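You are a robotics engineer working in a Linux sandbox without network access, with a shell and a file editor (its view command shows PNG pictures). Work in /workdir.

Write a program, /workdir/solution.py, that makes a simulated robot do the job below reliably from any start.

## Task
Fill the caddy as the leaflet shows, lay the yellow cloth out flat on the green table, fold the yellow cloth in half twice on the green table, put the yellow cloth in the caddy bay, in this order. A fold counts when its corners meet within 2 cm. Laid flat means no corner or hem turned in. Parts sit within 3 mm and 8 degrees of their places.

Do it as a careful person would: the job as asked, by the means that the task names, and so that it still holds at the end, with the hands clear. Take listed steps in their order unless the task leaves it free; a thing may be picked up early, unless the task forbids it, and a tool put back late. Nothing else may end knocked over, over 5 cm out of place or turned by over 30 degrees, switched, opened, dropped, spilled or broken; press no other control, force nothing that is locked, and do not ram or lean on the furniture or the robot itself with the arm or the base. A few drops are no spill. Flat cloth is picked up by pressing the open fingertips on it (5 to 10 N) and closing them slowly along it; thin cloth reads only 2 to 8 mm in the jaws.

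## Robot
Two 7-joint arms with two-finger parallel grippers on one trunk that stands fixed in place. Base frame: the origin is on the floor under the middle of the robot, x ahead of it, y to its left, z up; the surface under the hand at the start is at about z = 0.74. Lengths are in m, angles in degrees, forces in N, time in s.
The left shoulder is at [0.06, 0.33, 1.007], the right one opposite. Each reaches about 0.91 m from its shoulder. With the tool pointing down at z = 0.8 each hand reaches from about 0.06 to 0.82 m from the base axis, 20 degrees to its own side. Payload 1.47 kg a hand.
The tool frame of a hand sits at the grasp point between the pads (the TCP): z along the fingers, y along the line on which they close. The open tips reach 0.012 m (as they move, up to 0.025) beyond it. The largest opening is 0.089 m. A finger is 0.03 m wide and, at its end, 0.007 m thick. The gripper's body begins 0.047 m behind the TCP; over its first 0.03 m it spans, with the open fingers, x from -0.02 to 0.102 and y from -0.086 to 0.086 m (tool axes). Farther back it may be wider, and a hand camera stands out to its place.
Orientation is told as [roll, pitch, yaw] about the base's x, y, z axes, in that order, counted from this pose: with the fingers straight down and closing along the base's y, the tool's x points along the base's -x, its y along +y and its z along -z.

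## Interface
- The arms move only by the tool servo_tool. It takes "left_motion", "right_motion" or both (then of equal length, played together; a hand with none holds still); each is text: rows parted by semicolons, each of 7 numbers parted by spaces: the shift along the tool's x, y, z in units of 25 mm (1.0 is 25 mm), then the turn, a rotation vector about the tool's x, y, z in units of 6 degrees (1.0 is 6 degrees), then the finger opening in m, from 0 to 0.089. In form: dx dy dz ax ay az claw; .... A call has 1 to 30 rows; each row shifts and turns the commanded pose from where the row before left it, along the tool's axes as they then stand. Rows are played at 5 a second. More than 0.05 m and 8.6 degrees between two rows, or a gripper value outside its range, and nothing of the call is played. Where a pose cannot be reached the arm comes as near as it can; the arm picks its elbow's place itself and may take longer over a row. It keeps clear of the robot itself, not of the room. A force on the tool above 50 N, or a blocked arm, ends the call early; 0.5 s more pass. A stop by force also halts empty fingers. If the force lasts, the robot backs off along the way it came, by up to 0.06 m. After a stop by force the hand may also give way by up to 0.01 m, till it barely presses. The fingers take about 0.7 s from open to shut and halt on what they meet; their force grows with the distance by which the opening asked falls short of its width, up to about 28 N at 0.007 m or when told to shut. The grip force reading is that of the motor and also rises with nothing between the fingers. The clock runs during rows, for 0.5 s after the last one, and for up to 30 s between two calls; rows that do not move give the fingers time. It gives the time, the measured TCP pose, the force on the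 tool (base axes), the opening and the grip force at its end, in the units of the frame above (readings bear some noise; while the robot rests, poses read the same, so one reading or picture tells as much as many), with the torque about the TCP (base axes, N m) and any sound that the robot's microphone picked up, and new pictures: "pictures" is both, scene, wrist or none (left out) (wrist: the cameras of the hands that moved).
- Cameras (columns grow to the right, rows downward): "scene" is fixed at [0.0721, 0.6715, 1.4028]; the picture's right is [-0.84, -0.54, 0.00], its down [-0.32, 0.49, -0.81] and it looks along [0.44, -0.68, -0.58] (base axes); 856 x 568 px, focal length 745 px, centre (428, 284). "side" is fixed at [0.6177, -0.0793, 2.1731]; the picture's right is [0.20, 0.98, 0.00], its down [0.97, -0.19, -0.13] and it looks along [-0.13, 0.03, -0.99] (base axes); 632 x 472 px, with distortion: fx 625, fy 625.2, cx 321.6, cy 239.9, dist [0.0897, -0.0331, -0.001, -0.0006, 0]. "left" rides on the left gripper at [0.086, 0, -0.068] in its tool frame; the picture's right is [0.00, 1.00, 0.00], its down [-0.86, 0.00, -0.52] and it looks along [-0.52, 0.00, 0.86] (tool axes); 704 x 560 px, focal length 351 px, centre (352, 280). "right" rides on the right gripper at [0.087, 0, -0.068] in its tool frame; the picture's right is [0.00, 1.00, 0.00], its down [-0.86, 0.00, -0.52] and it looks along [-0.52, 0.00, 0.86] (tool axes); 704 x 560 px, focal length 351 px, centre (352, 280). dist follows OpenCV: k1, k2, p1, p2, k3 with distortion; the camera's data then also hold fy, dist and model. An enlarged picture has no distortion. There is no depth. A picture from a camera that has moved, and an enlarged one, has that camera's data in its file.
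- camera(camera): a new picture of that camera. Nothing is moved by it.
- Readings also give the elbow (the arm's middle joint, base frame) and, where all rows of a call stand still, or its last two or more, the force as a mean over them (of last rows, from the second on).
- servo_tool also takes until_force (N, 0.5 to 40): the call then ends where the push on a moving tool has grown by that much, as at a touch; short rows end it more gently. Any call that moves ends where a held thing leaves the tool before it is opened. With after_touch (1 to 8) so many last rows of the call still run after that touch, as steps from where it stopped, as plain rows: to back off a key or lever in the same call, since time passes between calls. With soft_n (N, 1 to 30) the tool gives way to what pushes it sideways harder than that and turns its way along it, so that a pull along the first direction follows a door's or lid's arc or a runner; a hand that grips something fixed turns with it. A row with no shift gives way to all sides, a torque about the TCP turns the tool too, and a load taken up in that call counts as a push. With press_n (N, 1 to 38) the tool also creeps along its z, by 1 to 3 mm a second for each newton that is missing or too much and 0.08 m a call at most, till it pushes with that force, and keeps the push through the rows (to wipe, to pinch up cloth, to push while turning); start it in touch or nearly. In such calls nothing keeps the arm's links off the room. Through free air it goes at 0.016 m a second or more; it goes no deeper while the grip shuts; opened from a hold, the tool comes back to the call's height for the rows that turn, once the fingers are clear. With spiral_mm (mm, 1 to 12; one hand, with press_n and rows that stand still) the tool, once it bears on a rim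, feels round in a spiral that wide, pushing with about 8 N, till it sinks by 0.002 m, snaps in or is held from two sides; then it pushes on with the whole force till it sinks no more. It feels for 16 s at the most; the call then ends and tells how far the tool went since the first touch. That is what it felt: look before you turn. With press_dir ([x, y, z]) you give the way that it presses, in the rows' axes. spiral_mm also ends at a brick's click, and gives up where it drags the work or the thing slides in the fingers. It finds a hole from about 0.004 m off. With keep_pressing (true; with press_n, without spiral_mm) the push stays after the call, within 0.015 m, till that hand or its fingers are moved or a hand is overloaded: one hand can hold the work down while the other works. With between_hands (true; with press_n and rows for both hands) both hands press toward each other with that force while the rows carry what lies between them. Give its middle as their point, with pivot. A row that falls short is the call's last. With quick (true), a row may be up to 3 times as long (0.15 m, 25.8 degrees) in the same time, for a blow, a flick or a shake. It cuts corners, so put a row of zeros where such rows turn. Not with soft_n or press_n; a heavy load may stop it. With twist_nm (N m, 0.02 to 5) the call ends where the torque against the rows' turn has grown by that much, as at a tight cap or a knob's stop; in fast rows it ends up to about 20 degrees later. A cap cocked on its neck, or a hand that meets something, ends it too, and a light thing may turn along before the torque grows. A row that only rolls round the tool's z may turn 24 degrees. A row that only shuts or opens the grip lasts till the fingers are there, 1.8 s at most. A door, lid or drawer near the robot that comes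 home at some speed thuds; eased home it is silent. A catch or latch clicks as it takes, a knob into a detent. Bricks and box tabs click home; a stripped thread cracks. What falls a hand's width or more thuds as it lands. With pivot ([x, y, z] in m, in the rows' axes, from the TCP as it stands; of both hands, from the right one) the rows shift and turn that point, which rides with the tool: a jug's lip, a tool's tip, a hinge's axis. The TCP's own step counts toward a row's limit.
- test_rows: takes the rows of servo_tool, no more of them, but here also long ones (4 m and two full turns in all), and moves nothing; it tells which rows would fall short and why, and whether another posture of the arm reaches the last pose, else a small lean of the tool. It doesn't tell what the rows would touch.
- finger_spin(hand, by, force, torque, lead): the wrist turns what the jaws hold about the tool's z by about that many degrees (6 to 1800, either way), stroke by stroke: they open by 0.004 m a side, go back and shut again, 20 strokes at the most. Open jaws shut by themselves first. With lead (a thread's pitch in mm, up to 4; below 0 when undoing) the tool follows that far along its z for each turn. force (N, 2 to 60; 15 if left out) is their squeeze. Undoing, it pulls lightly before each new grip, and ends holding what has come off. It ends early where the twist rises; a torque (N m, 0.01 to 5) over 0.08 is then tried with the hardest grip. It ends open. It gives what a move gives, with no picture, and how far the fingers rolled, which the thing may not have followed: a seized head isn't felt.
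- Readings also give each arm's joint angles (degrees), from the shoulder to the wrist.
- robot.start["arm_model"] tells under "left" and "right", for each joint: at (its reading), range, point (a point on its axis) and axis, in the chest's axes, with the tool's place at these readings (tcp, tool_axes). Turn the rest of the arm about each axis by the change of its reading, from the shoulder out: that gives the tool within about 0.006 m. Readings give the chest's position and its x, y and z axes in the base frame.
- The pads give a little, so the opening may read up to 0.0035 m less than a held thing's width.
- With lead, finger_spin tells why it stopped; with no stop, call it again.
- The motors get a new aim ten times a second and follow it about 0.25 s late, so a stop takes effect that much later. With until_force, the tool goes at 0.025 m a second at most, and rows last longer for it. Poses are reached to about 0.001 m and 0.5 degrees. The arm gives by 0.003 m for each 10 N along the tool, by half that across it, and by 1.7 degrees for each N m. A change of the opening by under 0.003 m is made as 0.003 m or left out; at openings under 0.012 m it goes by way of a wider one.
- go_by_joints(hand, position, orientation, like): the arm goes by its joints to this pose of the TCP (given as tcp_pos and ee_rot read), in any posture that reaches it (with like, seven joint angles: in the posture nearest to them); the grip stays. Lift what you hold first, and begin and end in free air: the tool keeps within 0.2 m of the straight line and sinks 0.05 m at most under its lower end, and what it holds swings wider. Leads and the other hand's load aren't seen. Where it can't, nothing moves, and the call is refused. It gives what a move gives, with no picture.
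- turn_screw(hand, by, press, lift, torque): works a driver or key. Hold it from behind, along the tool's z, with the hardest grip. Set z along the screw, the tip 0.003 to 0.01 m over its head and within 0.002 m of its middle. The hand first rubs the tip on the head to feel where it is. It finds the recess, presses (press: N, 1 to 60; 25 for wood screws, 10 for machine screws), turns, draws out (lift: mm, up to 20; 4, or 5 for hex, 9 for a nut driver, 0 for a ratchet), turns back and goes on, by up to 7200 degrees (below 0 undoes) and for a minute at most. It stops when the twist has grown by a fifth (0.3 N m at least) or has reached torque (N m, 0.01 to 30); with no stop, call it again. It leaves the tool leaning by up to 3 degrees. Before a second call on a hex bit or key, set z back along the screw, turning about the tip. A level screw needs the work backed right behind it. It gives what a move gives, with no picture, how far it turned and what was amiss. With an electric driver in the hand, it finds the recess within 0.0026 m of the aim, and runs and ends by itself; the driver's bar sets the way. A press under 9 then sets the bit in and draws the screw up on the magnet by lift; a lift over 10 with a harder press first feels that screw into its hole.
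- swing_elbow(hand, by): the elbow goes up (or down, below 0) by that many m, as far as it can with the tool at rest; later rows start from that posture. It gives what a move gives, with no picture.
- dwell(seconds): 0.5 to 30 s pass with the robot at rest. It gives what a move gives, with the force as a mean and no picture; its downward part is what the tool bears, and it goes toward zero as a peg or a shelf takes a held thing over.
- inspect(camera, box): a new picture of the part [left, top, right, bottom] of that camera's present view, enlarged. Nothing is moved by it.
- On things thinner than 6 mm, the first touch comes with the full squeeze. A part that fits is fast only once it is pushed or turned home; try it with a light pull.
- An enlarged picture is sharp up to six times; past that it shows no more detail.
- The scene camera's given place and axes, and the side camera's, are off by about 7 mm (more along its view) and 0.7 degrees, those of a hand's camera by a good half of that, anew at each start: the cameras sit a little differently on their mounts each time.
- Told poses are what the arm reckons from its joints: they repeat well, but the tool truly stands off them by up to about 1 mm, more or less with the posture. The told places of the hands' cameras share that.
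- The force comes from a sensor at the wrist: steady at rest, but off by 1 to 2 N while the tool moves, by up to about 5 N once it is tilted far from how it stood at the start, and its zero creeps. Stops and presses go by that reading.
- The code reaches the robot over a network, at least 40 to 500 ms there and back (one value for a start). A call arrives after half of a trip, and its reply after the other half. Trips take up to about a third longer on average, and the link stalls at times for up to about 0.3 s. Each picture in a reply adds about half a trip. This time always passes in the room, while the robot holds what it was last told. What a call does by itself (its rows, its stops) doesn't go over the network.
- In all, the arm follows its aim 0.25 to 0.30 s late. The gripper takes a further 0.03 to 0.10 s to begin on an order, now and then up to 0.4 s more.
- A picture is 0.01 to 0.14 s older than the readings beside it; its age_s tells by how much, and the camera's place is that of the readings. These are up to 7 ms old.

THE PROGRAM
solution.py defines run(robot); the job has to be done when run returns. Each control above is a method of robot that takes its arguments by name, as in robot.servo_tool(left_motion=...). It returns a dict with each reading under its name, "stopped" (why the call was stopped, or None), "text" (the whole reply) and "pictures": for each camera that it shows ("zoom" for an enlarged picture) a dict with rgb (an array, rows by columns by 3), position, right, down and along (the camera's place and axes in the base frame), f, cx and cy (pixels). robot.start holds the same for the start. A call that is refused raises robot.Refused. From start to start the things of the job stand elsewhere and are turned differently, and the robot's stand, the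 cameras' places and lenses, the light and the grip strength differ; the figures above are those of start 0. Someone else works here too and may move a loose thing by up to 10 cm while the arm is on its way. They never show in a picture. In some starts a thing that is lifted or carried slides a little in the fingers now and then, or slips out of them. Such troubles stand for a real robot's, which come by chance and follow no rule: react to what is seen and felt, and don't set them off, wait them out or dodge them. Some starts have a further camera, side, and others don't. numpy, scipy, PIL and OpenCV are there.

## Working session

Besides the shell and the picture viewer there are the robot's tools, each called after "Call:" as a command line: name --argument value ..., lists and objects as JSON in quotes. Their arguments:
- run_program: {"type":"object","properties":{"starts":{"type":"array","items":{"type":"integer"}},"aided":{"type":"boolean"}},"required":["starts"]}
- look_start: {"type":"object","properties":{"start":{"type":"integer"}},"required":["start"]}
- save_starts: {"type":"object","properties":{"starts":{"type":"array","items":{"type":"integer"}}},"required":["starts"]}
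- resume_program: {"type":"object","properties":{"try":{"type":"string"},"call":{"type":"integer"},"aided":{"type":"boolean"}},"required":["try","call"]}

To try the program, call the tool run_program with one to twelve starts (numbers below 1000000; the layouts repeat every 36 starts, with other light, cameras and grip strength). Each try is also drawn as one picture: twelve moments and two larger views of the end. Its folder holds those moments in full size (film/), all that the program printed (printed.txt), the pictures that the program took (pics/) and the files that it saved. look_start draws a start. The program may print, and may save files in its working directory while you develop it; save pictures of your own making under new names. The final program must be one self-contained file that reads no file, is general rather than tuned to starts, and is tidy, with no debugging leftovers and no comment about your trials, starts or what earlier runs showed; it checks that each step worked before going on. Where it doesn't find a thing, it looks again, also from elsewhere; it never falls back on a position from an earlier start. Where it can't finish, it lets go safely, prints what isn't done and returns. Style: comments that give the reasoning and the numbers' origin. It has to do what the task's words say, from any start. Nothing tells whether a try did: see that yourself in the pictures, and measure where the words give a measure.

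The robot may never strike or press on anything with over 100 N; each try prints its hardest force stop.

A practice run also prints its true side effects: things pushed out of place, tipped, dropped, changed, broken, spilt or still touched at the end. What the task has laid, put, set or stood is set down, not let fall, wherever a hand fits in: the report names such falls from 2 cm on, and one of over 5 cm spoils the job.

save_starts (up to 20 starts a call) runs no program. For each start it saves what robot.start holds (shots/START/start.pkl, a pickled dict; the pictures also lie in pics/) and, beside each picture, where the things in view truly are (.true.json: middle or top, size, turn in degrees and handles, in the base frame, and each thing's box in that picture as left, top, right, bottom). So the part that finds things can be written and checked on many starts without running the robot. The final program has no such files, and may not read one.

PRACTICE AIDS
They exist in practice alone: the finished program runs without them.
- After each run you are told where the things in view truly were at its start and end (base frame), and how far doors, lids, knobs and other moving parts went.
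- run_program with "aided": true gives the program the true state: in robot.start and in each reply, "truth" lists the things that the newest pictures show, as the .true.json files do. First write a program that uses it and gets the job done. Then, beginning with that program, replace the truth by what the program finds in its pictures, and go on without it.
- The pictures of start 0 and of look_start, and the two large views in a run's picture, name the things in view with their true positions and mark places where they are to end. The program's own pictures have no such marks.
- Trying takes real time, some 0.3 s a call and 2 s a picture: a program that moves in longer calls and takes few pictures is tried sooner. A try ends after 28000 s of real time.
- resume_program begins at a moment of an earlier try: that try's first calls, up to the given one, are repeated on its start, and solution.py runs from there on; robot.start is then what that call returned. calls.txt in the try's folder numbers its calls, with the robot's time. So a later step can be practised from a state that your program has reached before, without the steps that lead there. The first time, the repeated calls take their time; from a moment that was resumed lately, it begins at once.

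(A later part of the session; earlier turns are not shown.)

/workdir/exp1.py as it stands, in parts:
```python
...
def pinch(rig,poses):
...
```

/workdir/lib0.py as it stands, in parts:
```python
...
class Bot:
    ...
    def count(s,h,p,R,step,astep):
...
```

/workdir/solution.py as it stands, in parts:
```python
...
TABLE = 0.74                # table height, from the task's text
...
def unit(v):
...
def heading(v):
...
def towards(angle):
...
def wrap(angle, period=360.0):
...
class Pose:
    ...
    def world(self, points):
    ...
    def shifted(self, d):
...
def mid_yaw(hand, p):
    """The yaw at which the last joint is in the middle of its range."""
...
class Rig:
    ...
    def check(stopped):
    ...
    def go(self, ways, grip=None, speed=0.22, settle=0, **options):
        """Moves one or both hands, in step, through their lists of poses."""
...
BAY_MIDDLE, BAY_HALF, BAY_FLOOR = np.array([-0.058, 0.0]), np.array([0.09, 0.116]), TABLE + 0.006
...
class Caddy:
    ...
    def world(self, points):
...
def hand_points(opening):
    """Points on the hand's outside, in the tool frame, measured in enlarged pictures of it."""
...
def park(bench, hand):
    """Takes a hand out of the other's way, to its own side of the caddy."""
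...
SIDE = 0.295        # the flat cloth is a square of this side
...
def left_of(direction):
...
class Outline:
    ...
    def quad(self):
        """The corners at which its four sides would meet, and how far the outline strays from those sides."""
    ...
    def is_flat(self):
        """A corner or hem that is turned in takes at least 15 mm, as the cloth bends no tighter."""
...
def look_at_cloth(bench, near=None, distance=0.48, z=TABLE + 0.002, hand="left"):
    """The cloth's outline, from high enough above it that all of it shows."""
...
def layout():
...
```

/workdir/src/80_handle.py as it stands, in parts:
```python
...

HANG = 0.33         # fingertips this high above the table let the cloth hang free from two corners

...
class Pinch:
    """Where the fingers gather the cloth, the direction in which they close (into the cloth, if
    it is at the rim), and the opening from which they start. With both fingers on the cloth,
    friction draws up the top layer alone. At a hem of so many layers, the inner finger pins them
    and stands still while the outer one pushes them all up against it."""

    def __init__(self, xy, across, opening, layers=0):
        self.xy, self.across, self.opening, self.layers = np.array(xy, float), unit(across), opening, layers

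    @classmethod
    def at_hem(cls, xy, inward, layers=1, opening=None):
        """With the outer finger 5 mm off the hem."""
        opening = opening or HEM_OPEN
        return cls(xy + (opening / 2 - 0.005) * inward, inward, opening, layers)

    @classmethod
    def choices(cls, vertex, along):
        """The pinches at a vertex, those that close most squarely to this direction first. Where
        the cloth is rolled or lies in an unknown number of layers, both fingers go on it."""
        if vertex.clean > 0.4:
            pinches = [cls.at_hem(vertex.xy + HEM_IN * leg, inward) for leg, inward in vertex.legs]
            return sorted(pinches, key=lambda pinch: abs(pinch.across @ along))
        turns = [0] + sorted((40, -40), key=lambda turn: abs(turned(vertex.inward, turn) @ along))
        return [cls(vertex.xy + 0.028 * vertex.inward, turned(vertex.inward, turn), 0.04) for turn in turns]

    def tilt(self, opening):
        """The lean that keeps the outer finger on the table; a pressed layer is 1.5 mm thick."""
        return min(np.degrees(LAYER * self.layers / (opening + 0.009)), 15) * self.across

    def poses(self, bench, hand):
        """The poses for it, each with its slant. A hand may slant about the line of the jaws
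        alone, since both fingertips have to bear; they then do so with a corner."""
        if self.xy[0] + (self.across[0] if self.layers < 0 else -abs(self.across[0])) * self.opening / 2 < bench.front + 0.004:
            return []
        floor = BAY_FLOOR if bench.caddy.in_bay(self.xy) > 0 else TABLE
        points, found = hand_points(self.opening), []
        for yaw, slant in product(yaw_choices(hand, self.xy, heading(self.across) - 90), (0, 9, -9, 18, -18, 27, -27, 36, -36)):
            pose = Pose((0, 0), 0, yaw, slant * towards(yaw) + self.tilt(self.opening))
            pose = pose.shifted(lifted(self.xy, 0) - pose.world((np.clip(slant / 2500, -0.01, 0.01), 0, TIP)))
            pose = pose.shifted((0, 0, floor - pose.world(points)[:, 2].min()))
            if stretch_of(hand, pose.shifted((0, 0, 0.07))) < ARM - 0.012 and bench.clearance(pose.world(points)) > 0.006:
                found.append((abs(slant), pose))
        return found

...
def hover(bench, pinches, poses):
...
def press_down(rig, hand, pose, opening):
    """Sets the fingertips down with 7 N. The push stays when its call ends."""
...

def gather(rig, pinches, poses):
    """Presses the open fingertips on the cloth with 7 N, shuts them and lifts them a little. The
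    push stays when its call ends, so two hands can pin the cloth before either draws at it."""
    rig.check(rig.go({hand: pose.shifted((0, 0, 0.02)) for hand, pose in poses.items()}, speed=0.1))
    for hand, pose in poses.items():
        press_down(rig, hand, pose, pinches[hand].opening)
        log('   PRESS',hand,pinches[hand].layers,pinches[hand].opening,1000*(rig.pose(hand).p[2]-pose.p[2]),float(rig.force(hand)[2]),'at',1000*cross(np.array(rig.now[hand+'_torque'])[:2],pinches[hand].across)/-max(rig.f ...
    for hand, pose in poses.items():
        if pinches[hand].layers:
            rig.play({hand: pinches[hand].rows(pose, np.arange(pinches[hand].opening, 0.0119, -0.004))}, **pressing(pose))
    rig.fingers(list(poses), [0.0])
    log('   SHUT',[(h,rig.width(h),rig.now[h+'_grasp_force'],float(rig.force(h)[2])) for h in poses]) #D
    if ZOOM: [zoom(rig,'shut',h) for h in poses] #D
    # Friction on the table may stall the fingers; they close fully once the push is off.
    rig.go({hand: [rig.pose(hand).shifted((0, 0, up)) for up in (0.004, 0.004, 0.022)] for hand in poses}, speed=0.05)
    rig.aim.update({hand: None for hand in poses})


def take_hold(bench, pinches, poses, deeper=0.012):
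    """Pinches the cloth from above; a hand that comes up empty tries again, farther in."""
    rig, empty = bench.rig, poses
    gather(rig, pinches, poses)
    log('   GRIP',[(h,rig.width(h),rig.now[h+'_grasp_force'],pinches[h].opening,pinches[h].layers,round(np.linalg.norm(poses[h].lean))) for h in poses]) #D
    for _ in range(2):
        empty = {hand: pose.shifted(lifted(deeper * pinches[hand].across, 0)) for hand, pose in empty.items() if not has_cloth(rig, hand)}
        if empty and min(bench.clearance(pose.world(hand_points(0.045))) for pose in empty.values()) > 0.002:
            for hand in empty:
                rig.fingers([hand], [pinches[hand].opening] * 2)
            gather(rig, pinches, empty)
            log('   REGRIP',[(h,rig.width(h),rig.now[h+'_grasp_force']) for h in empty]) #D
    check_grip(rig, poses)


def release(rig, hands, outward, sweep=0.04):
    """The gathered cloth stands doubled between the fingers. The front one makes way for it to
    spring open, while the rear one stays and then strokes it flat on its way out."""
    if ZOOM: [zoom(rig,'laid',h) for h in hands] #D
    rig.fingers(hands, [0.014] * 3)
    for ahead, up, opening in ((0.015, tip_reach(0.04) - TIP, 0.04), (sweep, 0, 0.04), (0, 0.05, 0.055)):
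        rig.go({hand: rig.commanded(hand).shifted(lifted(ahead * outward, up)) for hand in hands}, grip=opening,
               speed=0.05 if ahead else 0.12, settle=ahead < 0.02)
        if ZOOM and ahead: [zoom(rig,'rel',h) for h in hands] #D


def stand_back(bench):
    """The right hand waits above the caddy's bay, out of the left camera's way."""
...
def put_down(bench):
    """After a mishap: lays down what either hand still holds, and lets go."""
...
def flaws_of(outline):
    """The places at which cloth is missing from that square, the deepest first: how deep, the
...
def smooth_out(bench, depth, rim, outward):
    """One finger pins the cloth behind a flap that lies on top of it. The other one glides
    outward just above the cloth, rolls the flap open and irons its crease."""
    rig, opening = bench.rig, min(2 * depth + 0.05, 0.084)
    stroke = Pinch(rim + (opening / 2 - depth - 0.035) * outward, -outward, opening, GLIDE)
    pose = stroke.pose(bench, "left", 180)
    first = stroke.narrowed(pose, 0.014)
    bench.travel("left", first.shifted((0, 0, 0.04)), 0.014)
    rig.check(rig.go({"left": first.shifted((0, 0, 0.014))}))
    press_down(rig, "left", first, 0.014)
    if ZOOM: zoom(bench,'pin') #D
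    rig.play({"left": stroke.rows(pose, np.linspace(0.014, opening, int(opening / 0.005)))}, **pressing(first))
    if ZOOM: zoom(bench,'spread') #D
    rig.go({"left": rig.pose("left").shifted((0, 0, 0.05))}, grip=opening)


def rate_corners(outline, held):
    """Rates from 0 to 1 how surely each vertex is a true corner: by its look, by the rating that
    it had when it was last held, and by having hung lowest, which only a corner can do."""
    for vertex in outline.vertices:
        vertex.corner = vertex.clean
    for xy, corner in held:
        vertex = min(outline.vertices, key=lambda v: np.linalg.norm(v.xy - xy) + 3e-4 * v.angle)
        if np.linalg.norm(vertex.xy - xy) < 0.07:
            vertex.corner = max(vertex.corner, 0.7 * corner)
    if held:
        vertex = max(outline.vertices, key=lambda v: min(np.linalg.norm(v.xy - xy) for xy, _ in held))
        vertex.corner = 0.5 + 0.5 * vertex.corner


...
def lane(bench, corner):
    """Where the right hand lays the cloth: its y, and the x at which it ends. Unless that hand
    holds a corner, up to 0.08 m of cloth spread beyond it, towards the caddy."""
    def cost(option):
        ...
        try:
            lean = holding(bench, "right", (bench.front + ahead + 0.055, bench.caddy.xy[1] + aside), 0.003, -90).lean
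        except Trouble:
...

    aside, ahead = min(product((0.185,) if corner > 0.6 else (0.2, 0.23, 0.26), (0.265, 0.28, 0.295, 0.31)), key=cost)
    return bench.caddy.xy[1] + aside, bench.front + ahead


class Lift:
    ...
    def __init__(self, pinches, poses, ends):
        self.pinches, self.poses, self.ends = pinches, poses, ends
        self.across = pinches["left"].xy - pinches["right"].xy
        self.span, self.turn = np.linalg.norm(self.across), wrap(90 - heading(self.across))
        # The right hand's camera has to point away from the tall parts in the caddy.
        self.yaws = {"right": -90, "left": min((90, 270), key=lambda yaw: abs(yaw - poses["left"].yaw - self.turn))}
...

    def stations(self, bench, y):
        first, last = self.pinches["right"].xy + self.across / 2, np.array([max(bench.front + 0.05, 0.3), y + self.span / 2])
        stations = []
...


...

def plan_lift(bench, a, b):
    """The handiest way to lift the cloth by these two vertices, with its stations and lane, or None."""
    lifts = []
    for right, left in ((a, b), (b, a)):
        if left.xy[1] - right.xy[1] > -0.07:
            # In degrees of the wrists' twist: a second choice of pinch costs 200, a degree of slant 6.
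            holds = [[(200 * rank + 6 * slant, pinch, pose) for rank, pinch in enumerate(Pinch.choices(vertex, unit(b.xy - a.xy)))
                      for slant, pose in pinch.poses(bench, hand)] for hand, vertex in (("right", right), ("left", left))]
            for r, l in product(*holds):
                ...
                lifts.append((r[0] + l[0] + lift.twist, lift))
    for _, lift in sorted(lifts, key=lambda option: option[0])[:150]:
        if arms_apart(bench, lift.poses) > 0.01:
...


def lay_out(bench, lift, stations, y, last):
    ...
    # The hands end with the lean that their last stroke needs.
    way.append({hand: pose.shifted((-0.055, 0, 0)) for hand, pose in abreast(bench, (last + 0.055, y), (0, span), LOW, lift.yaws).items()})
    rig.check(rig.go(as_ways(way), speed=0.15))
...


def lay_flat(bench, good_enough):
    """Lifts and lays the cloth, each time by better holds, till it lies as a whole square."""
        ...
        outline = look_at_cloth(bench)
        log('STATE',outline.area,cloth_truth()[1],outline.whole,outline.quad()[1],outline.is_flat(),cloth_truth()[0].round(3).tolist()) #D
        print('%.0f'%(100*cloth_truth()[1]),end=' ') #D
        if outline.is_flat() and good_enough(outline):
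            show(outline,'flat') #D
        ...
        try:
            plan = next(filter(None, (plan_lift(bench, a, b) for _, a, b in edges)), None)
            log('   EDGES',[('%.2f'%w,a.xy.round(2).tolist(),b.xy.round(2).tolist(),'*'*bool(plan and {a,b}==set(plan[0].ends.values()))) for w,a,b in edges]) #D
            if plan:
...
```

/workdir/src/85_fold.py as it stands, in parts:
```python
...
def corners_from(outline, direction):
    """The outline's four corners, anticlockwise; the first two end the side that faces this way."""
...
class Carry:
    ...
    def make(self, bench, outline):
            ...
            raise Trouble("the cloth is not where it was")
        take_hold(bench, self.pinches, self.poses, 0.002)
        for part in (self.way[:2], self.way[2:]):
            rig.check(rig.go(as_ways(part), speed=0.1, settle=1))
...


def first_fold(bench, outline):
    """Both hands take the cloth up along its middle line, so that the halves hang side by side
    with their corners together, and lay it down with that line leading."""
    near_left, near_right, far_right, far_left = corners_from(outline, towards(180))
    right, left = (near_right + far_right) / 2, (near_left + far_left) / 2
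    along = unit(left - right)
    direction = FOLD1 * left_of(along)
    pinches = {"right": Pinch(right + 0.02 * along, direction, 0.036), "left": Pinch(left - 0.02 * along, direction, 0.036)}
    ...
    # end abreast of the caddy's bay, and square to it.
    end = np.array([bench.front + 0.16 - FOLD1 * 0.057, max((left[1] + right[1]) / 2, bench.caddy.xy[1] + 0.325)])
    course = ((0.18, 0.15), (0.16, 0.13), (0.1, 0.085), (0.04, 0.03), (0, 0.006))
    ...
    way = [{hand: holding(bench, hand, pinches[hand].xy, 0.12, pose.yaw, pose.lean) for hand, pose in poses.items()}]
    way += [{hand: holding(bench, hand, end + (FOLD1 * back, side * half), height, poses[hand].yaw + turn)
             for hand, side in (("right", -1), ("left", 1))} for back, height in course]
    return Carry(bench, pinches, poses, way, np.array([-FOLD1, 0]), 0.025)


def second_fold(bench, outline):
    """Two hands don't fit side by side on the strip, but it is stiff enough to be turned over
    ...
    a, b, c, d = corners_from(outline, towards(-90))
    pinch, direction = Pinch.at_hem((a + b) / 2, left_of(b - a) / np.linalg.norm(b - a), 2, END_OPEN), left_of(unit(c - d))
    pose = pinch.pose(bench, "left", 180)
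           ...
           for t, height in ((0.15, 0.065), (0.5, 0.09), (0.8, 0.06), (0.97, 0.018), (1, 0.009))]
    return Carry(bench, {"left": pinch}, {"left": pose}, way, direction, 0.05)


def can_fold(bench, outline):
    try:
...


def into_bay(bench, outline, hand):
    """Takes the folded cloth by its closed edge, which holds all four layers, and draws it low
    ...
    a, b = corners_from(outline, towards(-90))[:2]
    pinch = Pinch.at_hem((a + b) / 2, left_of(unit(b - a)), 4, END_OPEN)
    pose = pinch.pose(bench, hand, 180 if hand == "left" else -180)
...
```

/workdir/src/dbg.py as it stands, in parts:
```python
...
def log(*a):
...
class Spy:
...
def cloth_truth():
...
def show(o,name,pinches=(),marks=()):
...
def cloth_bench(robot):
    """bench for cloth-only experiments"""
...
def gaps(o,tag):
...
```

```bash
cd /workdir && python3 - <<'EOF'
p='src/80_handle.py'; s=open(p).read()
def rep(a,b,n=1):
    global s
    assert s.count(a)>=1,a
    s=s.replace(a,b)
rep('''HANG = 0.33 ''','''LAYER = 0.0017      # a pressed layer, measured by touch
HANG = 0.33 ''')
rep('''    friction draws up the top layer alone. At a hem of so many layers, the inner finger pins them
    and stands still while the outer one pushes them all up against it."""

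    def __init__(self, xy, across, opening, layers=0):
        self.xy, self.across, self.opening, self.layers = np.array(xy, float), unit(across), opening, layers
''','''    friction draws up the top layer alone. At a hem the inner finger pins all layers and stands
    still, while the outer one, lower by a step, pushes them up against it."""

    def __init__(self, xy, across, opening, step=0.0):
        self.xy, self.across, self.opening, self.step = np.array(xy, float), unit(across), opening, step
        self.held = self.xy + (step > 0) * (opening / 2 - 0.006) * self.across
''')
rep('''    def at_hem(cls, xy, inward, layers=1, opening=None):
        """With the outer finger 5 mm off the hem."""
        opening = opening or HEM_OPEN
        return cls(xy + (opening / 2 - 0.005) * inward, inward, opening, layers)
''','''    def at_hem(cls, xy, inward, layers=1):
        """With the outer finger 5 mm off the hem."""
        return cls(xy + 0.013 * unit(inward), inward, 0.036, layers * LAYER)

    def with_step(self, step):
        return Pinch(self.xy, self.across, self.opening, step)
''')
rep("HEM_IN * leg","0.02 * leg")
rep('''        """The lean that keeps the outer finger on the table; a pressed layer is 1.5 mm thick."""
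        return min(np.degrees(LAYER * self.layers / (opening + 0.009)), 15) * self.across''','''        """The lean that makes the step; the outer fingertip, 7 mm thick, bears with its outer edge."""
        return min(np.degrees(self.step / (opening + 0.007)), 16) * self.across''')
rep("if self.layers < 0 else","if self.step < 0 else")
rep("pinches[hand].layers,pinches[hand].opening","pinches[hand].step,pinches[hand].opening")
rep("if pinches[hand].layers:","if pinches[hand].step:")
rep("pinches[h].layers,","pinches[h].step,")
rep('''def gather(rig, pinches, poses):''','''def feel_thickness(bench, hand, pinch, pose):
    """How much higher the inner finger bears than the outer one, felt with each of them in turn."""
    rig, heights = bench.rig, []
    for step in (0.0003, pinch.step + 0.005):
        tilted = pinch.with_step(step).pose(bench, hand, pose.yaw)
        rig.check(rig.go({hand: tilted.shifted((0, 0, 0.018))}, speed=0.1))
        press_down(rig, hand, tilted.shifted((0, 0, -0.001)), pinch.opening)
        tips = rig.pose(hand).world(hand_points(pinch.opening))
        tips = tips[((tips[:, :2] - pinch.xy) @ pinch.across > 0) == (not heights)]
        heights.append(tips[:, 2].min())
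        rig.go({hand: rig.pose(hand).shifted((0, 0, 0.016))}, speed=0.1)
    log('   THICK',1000*(heights[0]-heights[1]),1000*(heights[1]-TABLE)) #D
    return heights[0] - heights[1]


def gather(rig, pinches, poses):''')
rep("def release(rig, hands, outward, sweep=0.04):","def release(rig, hands, outward, sweep=0.025):")
rep("ahead + 0.055","ahead + 0.04"); rep("last + 0.055","last + 0.04"); rep("(-0.055, 0, 0)","(-0.04, 0, 0)"); rep("LOW, lift","0.0035, lift")
rep("(0.185,) if corner","(0.185, 0.205) if corner"); rep("(0.265, 0.28, 0.295, 0.31)","(0.275, 0.29, 0.305, 0.315)")
rep("opening, GLIDE)","opening, -0.0006)")
rep('''        self.across = pinches["left"].xy - pinches["right"].xy
        self.span, self.turn = np.linalg.norm(self.across), wrap(90 - heading(self.across))
''','''        self.middle, self.across = (pinches["left"].held + pinches["right"].held) / 2, pinches["left"].held - pinches["right"].held
        # What the fingers gather along the line between the hands is missing from the span.
        along = unit(self.across)
        self.across -= along * sum(0.003 + 0.02 * abs(pinch.across @ along) * (pinch.step == 0) for pinch in pinches.values())
        self.span, self.turn = np.linalg.norm(self.across), wrap(90 - heading(self.across))
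''')
rep('''self.pinches["right"].xy + self.across / 2, np.array''','''self.middle, np.array''')
rep('''def plan_lift(bench, a, b):
    """The handiest way to lift the cloth by these two vertices, with its stations and lane, or None."""
    lifts = []
    for right, left in ((a, b), (b, a)):
''','''def plan_lift(bench, right, left):
    """The handiest way to lift the cloth by these two vertices, with its stations and lane, or None."""
    lifts = []
    if True:
''')
a=s.index("    if True:\n"); b=s.index("    for _, lift in sorted(lifts")
body=s[a:b].split('\n')[1:]; s=s[:a]+'\n'.join(l[4:] for l in body)+s[b:]
rep("unit(b.xy - a.xy)))\n","unit(left.xy - right.xy)))\n")
rep('''def rate_corners(''','''def smoothed(bench, outline):
    """Strokes out the flaws of a cloth that is at least three quarters open, for as long as that
    helps; it can't help what is tucked under. Gives the new outline."""
    def missing(flaws):
        return sum(depth for depth, _, _ in flaws)

    flaws = flaws_of(outline) if outline.area > 0.75 * SIDE ** 2 else []
    for _ in range(4):
        done = []
        for depth, rim, outward in flaws:
            if depth > 0.007 and len(done) < 3 and all(np.linalg.norm(rim - other) > 0.07 for other in done):
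                try:
                    smooth_out(bench, depth, rim, outward)
                    done.append(rim)
                except Trouble as trouble:
                    log('TROUBLE smooth',str(trouble)) #D
                    continue
        if not done:
            break
        show(outline,'smooth',[Pinch(r,(1,0),0.004) for r in done]) #D
        before, outline = missing(flaws), look_at_cloth(bench)
        flaws = flaws_of(outline)
        state(outline,'s') #D
        if outline.is_flat() or missing(flaws) > 0.85 * before:
            break
    return outline


def rate_corners(''')
rep('''        log('STATE',outline.area,cloth_truth()[1],outline.whole,outline.quad()[1],outline.is_flat(),cloth_truth()[0].round(3).tolist()) #D
        print('%.0f'%(100*cloth_truth()[1]),end=' ') #D
''','''        state(outline) #D
        outline = smoothed(bench, outline)
''')
rep('''            plan = next(filter(None, (plan_lift(bench, a, b) for _, a, b in edges)), None)
''','''            # With the later vertex in the right hand the cloth lands on its other face, which
            # brings up what is tucked under, within reach of the strokes.
            holds = [(worth + 0.4 * (right is b and outline.area > 0.065), right, left) for worth, a, b in edges for right, left in ((a, b), (b, a))]
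            plan = next(filter(None, (plan_lift(bench, *hold[1:]) for hold in sorted(holds, key=lambda hold: -hold[0]))), None)
''')
open(p,'w').write(s)

p='src/85_fold.py'; s=open(p).read()
rep('''        take_hold(bench, self.pinches, self.poses, 0.002)
''','''        pinch = self.pinches[hand]
        if pinch.step > LAYER:
            # The outer finger must skim the table, or the lowest layer slips under it.
            self.pinches[hand] = pinch.with_step(feel_thickness(bench, hand, pinch, self.poses[hand]) - SKIM)
            self.poses[hand] = self.pinches[hand].pose(bench, hand, self.poses[hand].yaw)
        take_hold(bench, self.pinches, self.poses, 0.002)
''')
rep("FOLD1 * left_of(along)","left_of(along)"); rep("0.16 - FOLD1 * 0.057","0.103"); rep("FOLD1 * back","back"); rep("np.array([-FOLD1, 0])","towards(180)")
rep("left_of(b - a) / np.linalg.norm(b - a), 2, END_OPEN)","left_of(b - a), 2)"); rep("4, END_OPEN)","4)")
rep("way, direction, 0.05)","way, direction, 0.04)")
rep('''def can_fold(''','''def layers_at(bench, hand, corner, inward):
    """How many layers reach to within 14 mm of this corner of the outline, told by touch."""
    probe = Pinch(corner - 0.011 * unit(inward), inward, 0.036, 4 * LAYER)
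    pose = probe.pose(bench, hand, mid_yaw(hand, corner))
    hover(bench, {hand: probe}, {hand: pose})
    return feel_thickness(bench, hand, probe, pose) / LAYER


def can_fold(''')
open(p,'w').write(s)
EOF
cat >> src/dbg.py <<'EOF'
def state(o,tag=''):
    log('STATE',o.area,cloth_truth()[1],o.whole,o.quad()[1],o.is_flat(),tag,cloth_truth()[0].round(3).tolist()); print(tag+'%.0f'%(100*cloth_truth()[1]),end=' ')
EOF
cat > exp4.py <<'EOF'

ROUNDS=9
def look_folded(bench,near,tag,z=TABLE+0.005,hand='left',d=0.4):
    if hand=='left': stand_back(bench)
    o=look_at_cloth(bench,near,d,z,hand); gaps(o,tag); return o
def feel(bench,hand,c,inward):
    try: print('L%.1f'%layers_at(bench,hand,c,inward),end=' ')
    except Trouble as t: print('L?',end=' ')
def run(robot):
    global SPY,VAR,SKIM
    SPY=robot=Spy(robot); VAR=layout(); SKIM=0.0002
    try:
        bench=cloth_bench(robot); c=bench.caddy.xy
        o=lay_flat(bench,lambda o:can_fold(bench,o))
        first_fold(bench,o).make(bench,o); o=look_folded(bench,np.array([bench.front+0.16,c[1]+0.33]),'F1')
        q=corners_from(o,towards(0)); feel(bench,'left',q[0]+0.003*unit(q[1]-q[0]),q[3]-q[0]); feel(bench,'left',q[1]+0.003*unit(q[0]-q[1]),q[2]-q[1])
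        second_fold(bench,o).make(bench,o); near=np.array([bench.front+0.16,c[1]+0.4]); o=look_folded(bench,near,'F2',d=0.3)
        if VAR%2:
            show(o,'f2'); q=corners_from(o,towards(90)); smooth_out(bench,0.015,q[0]+0.015*unit(q[2]-q[0]),unit(q[0]-q[2])); o=look_folded(bench,near,'F2s',d=0.3)
        q=corners_from(o,towards(90)); feel(bench,'left',q[0],q[3]-q[0])
        h='left' if c[1]>-0.25 else 'right'; plan=into_bay(bench,o,h); park(bench,'right' if h=='left' else 'left')
        plan.make(bench,o); o=look_at_cloth(bench,bench.caddy.world(BAY_MIDDLE),0.34,BAY_FLOOR+0.005,h); gaps(o,'BAY'); show(o,'bay')
        q=corners_from(o,towards(90)); feel(bench,h,q[0]+0.015*unit(q[1]-q[0]),q[3]-q[0])
    except Trouble as t: print('TROUBLE',t); put_down(bench)
EOF
tools/build.sh exp4.py; grep -n "def plan_lift" -A20 src/80_handle.py | head -24; python3 -m pyflakes solution.py 2>&1 | head; grep -n "HEM_OPEN\|LOW\b\|END_OPEN\|FOLD1\|GLIDE\|\.layers" solution.py | head
```

```text
419:def plan_lift(bench, right, left):
420-    """The handiest way to lift the cloth by these two vertices, with its stations and lane, or None."""
421-    lifts = []
422-    if left.xy[1] - right.xy[1] > -0.07:
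423-        # In degrees of the wrists' twist: a second choice of pinch costs 200, a degree of slant 6.
424-        holds = [[(200 * rank + 6 * slant, pinch, pose) for rank, pinch in enumerate(Pinch.choices(vertex, unit(left.xy - right.xy)))
425-                  for slant, pose in pinch.poses(bench, hand)] for hand, vertex in (("right", right), ("left", left))]
426-        for r, l in product(*holds):
427-            lift = Lift({"right": r[1], "left": l[1]}, {"right": r[2], "left": l[2]}, {"right": right, "left": left})
428-            lifts.append((r[0] + l[0] + lift.twist, lift))
429-    for _, lift in sorted(lifts, key=lambda option: option[0])[:150]:
430-        if arms_apart(bench, lift.poses) > 0.01:
431-            y, last = lane(bench, lift.ends["right"].corner)
432-            try:
433-                return lift, lift.stations(bench, y), y, last
434-            except Trouble:
435-                continue
436-    return None
437-
438-
439-def lay_out(bench, lift, stations, y, last):
python3.13: No module named pyflakes
```

```bash
cd /workdir; ls; ls src tools; wc -l src/*.py exp*.py solution.py; cat tools/build.sh
```

```text
exp1.py
exp2.py
exp3.py
exp4.py
exp5.py
lib0.py
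log.txt
pics
runs
shots
solution.py
src
start0
tools
v
src:
10_core.py
20_see.py
30_caddy.py
40_parts.py
50_bench.py
60_fill.py
70_cloth.py
80_handle.py
85_fold.py
dbg.py
layouts.py

tools:
build.sh
cl.py
fake.py
flaws.py
gather.py
last.sh
mont.py
resume.py
rows.py
see.sh
seg.py
tab.py
tr.py
   304 src/10_core.py
    50 src/20_see.py
   159 src/30_caddy.py
   204 src/40_parts.py
   146 src/50_bench.py
   331 src/60_fill.py
   124 src/70_cloth.py
   501 src/80_handle.py
   102 src/85_fold.py
    84 src/dbg.py
     4 src/layouts.py
   121 exp1.py
    22 exp2.py
    10 exp3.py
    24 exp4.py
    21 exp5.py
  2033 solution.py
  4240 total
#!/bin/bash
cd /workdir; cat src/[1-8]*.py src/dbg.py src/layouts.py $1 > solution.py; python3 -c "import ast;ast.parse(open('solution.py').read())"
```

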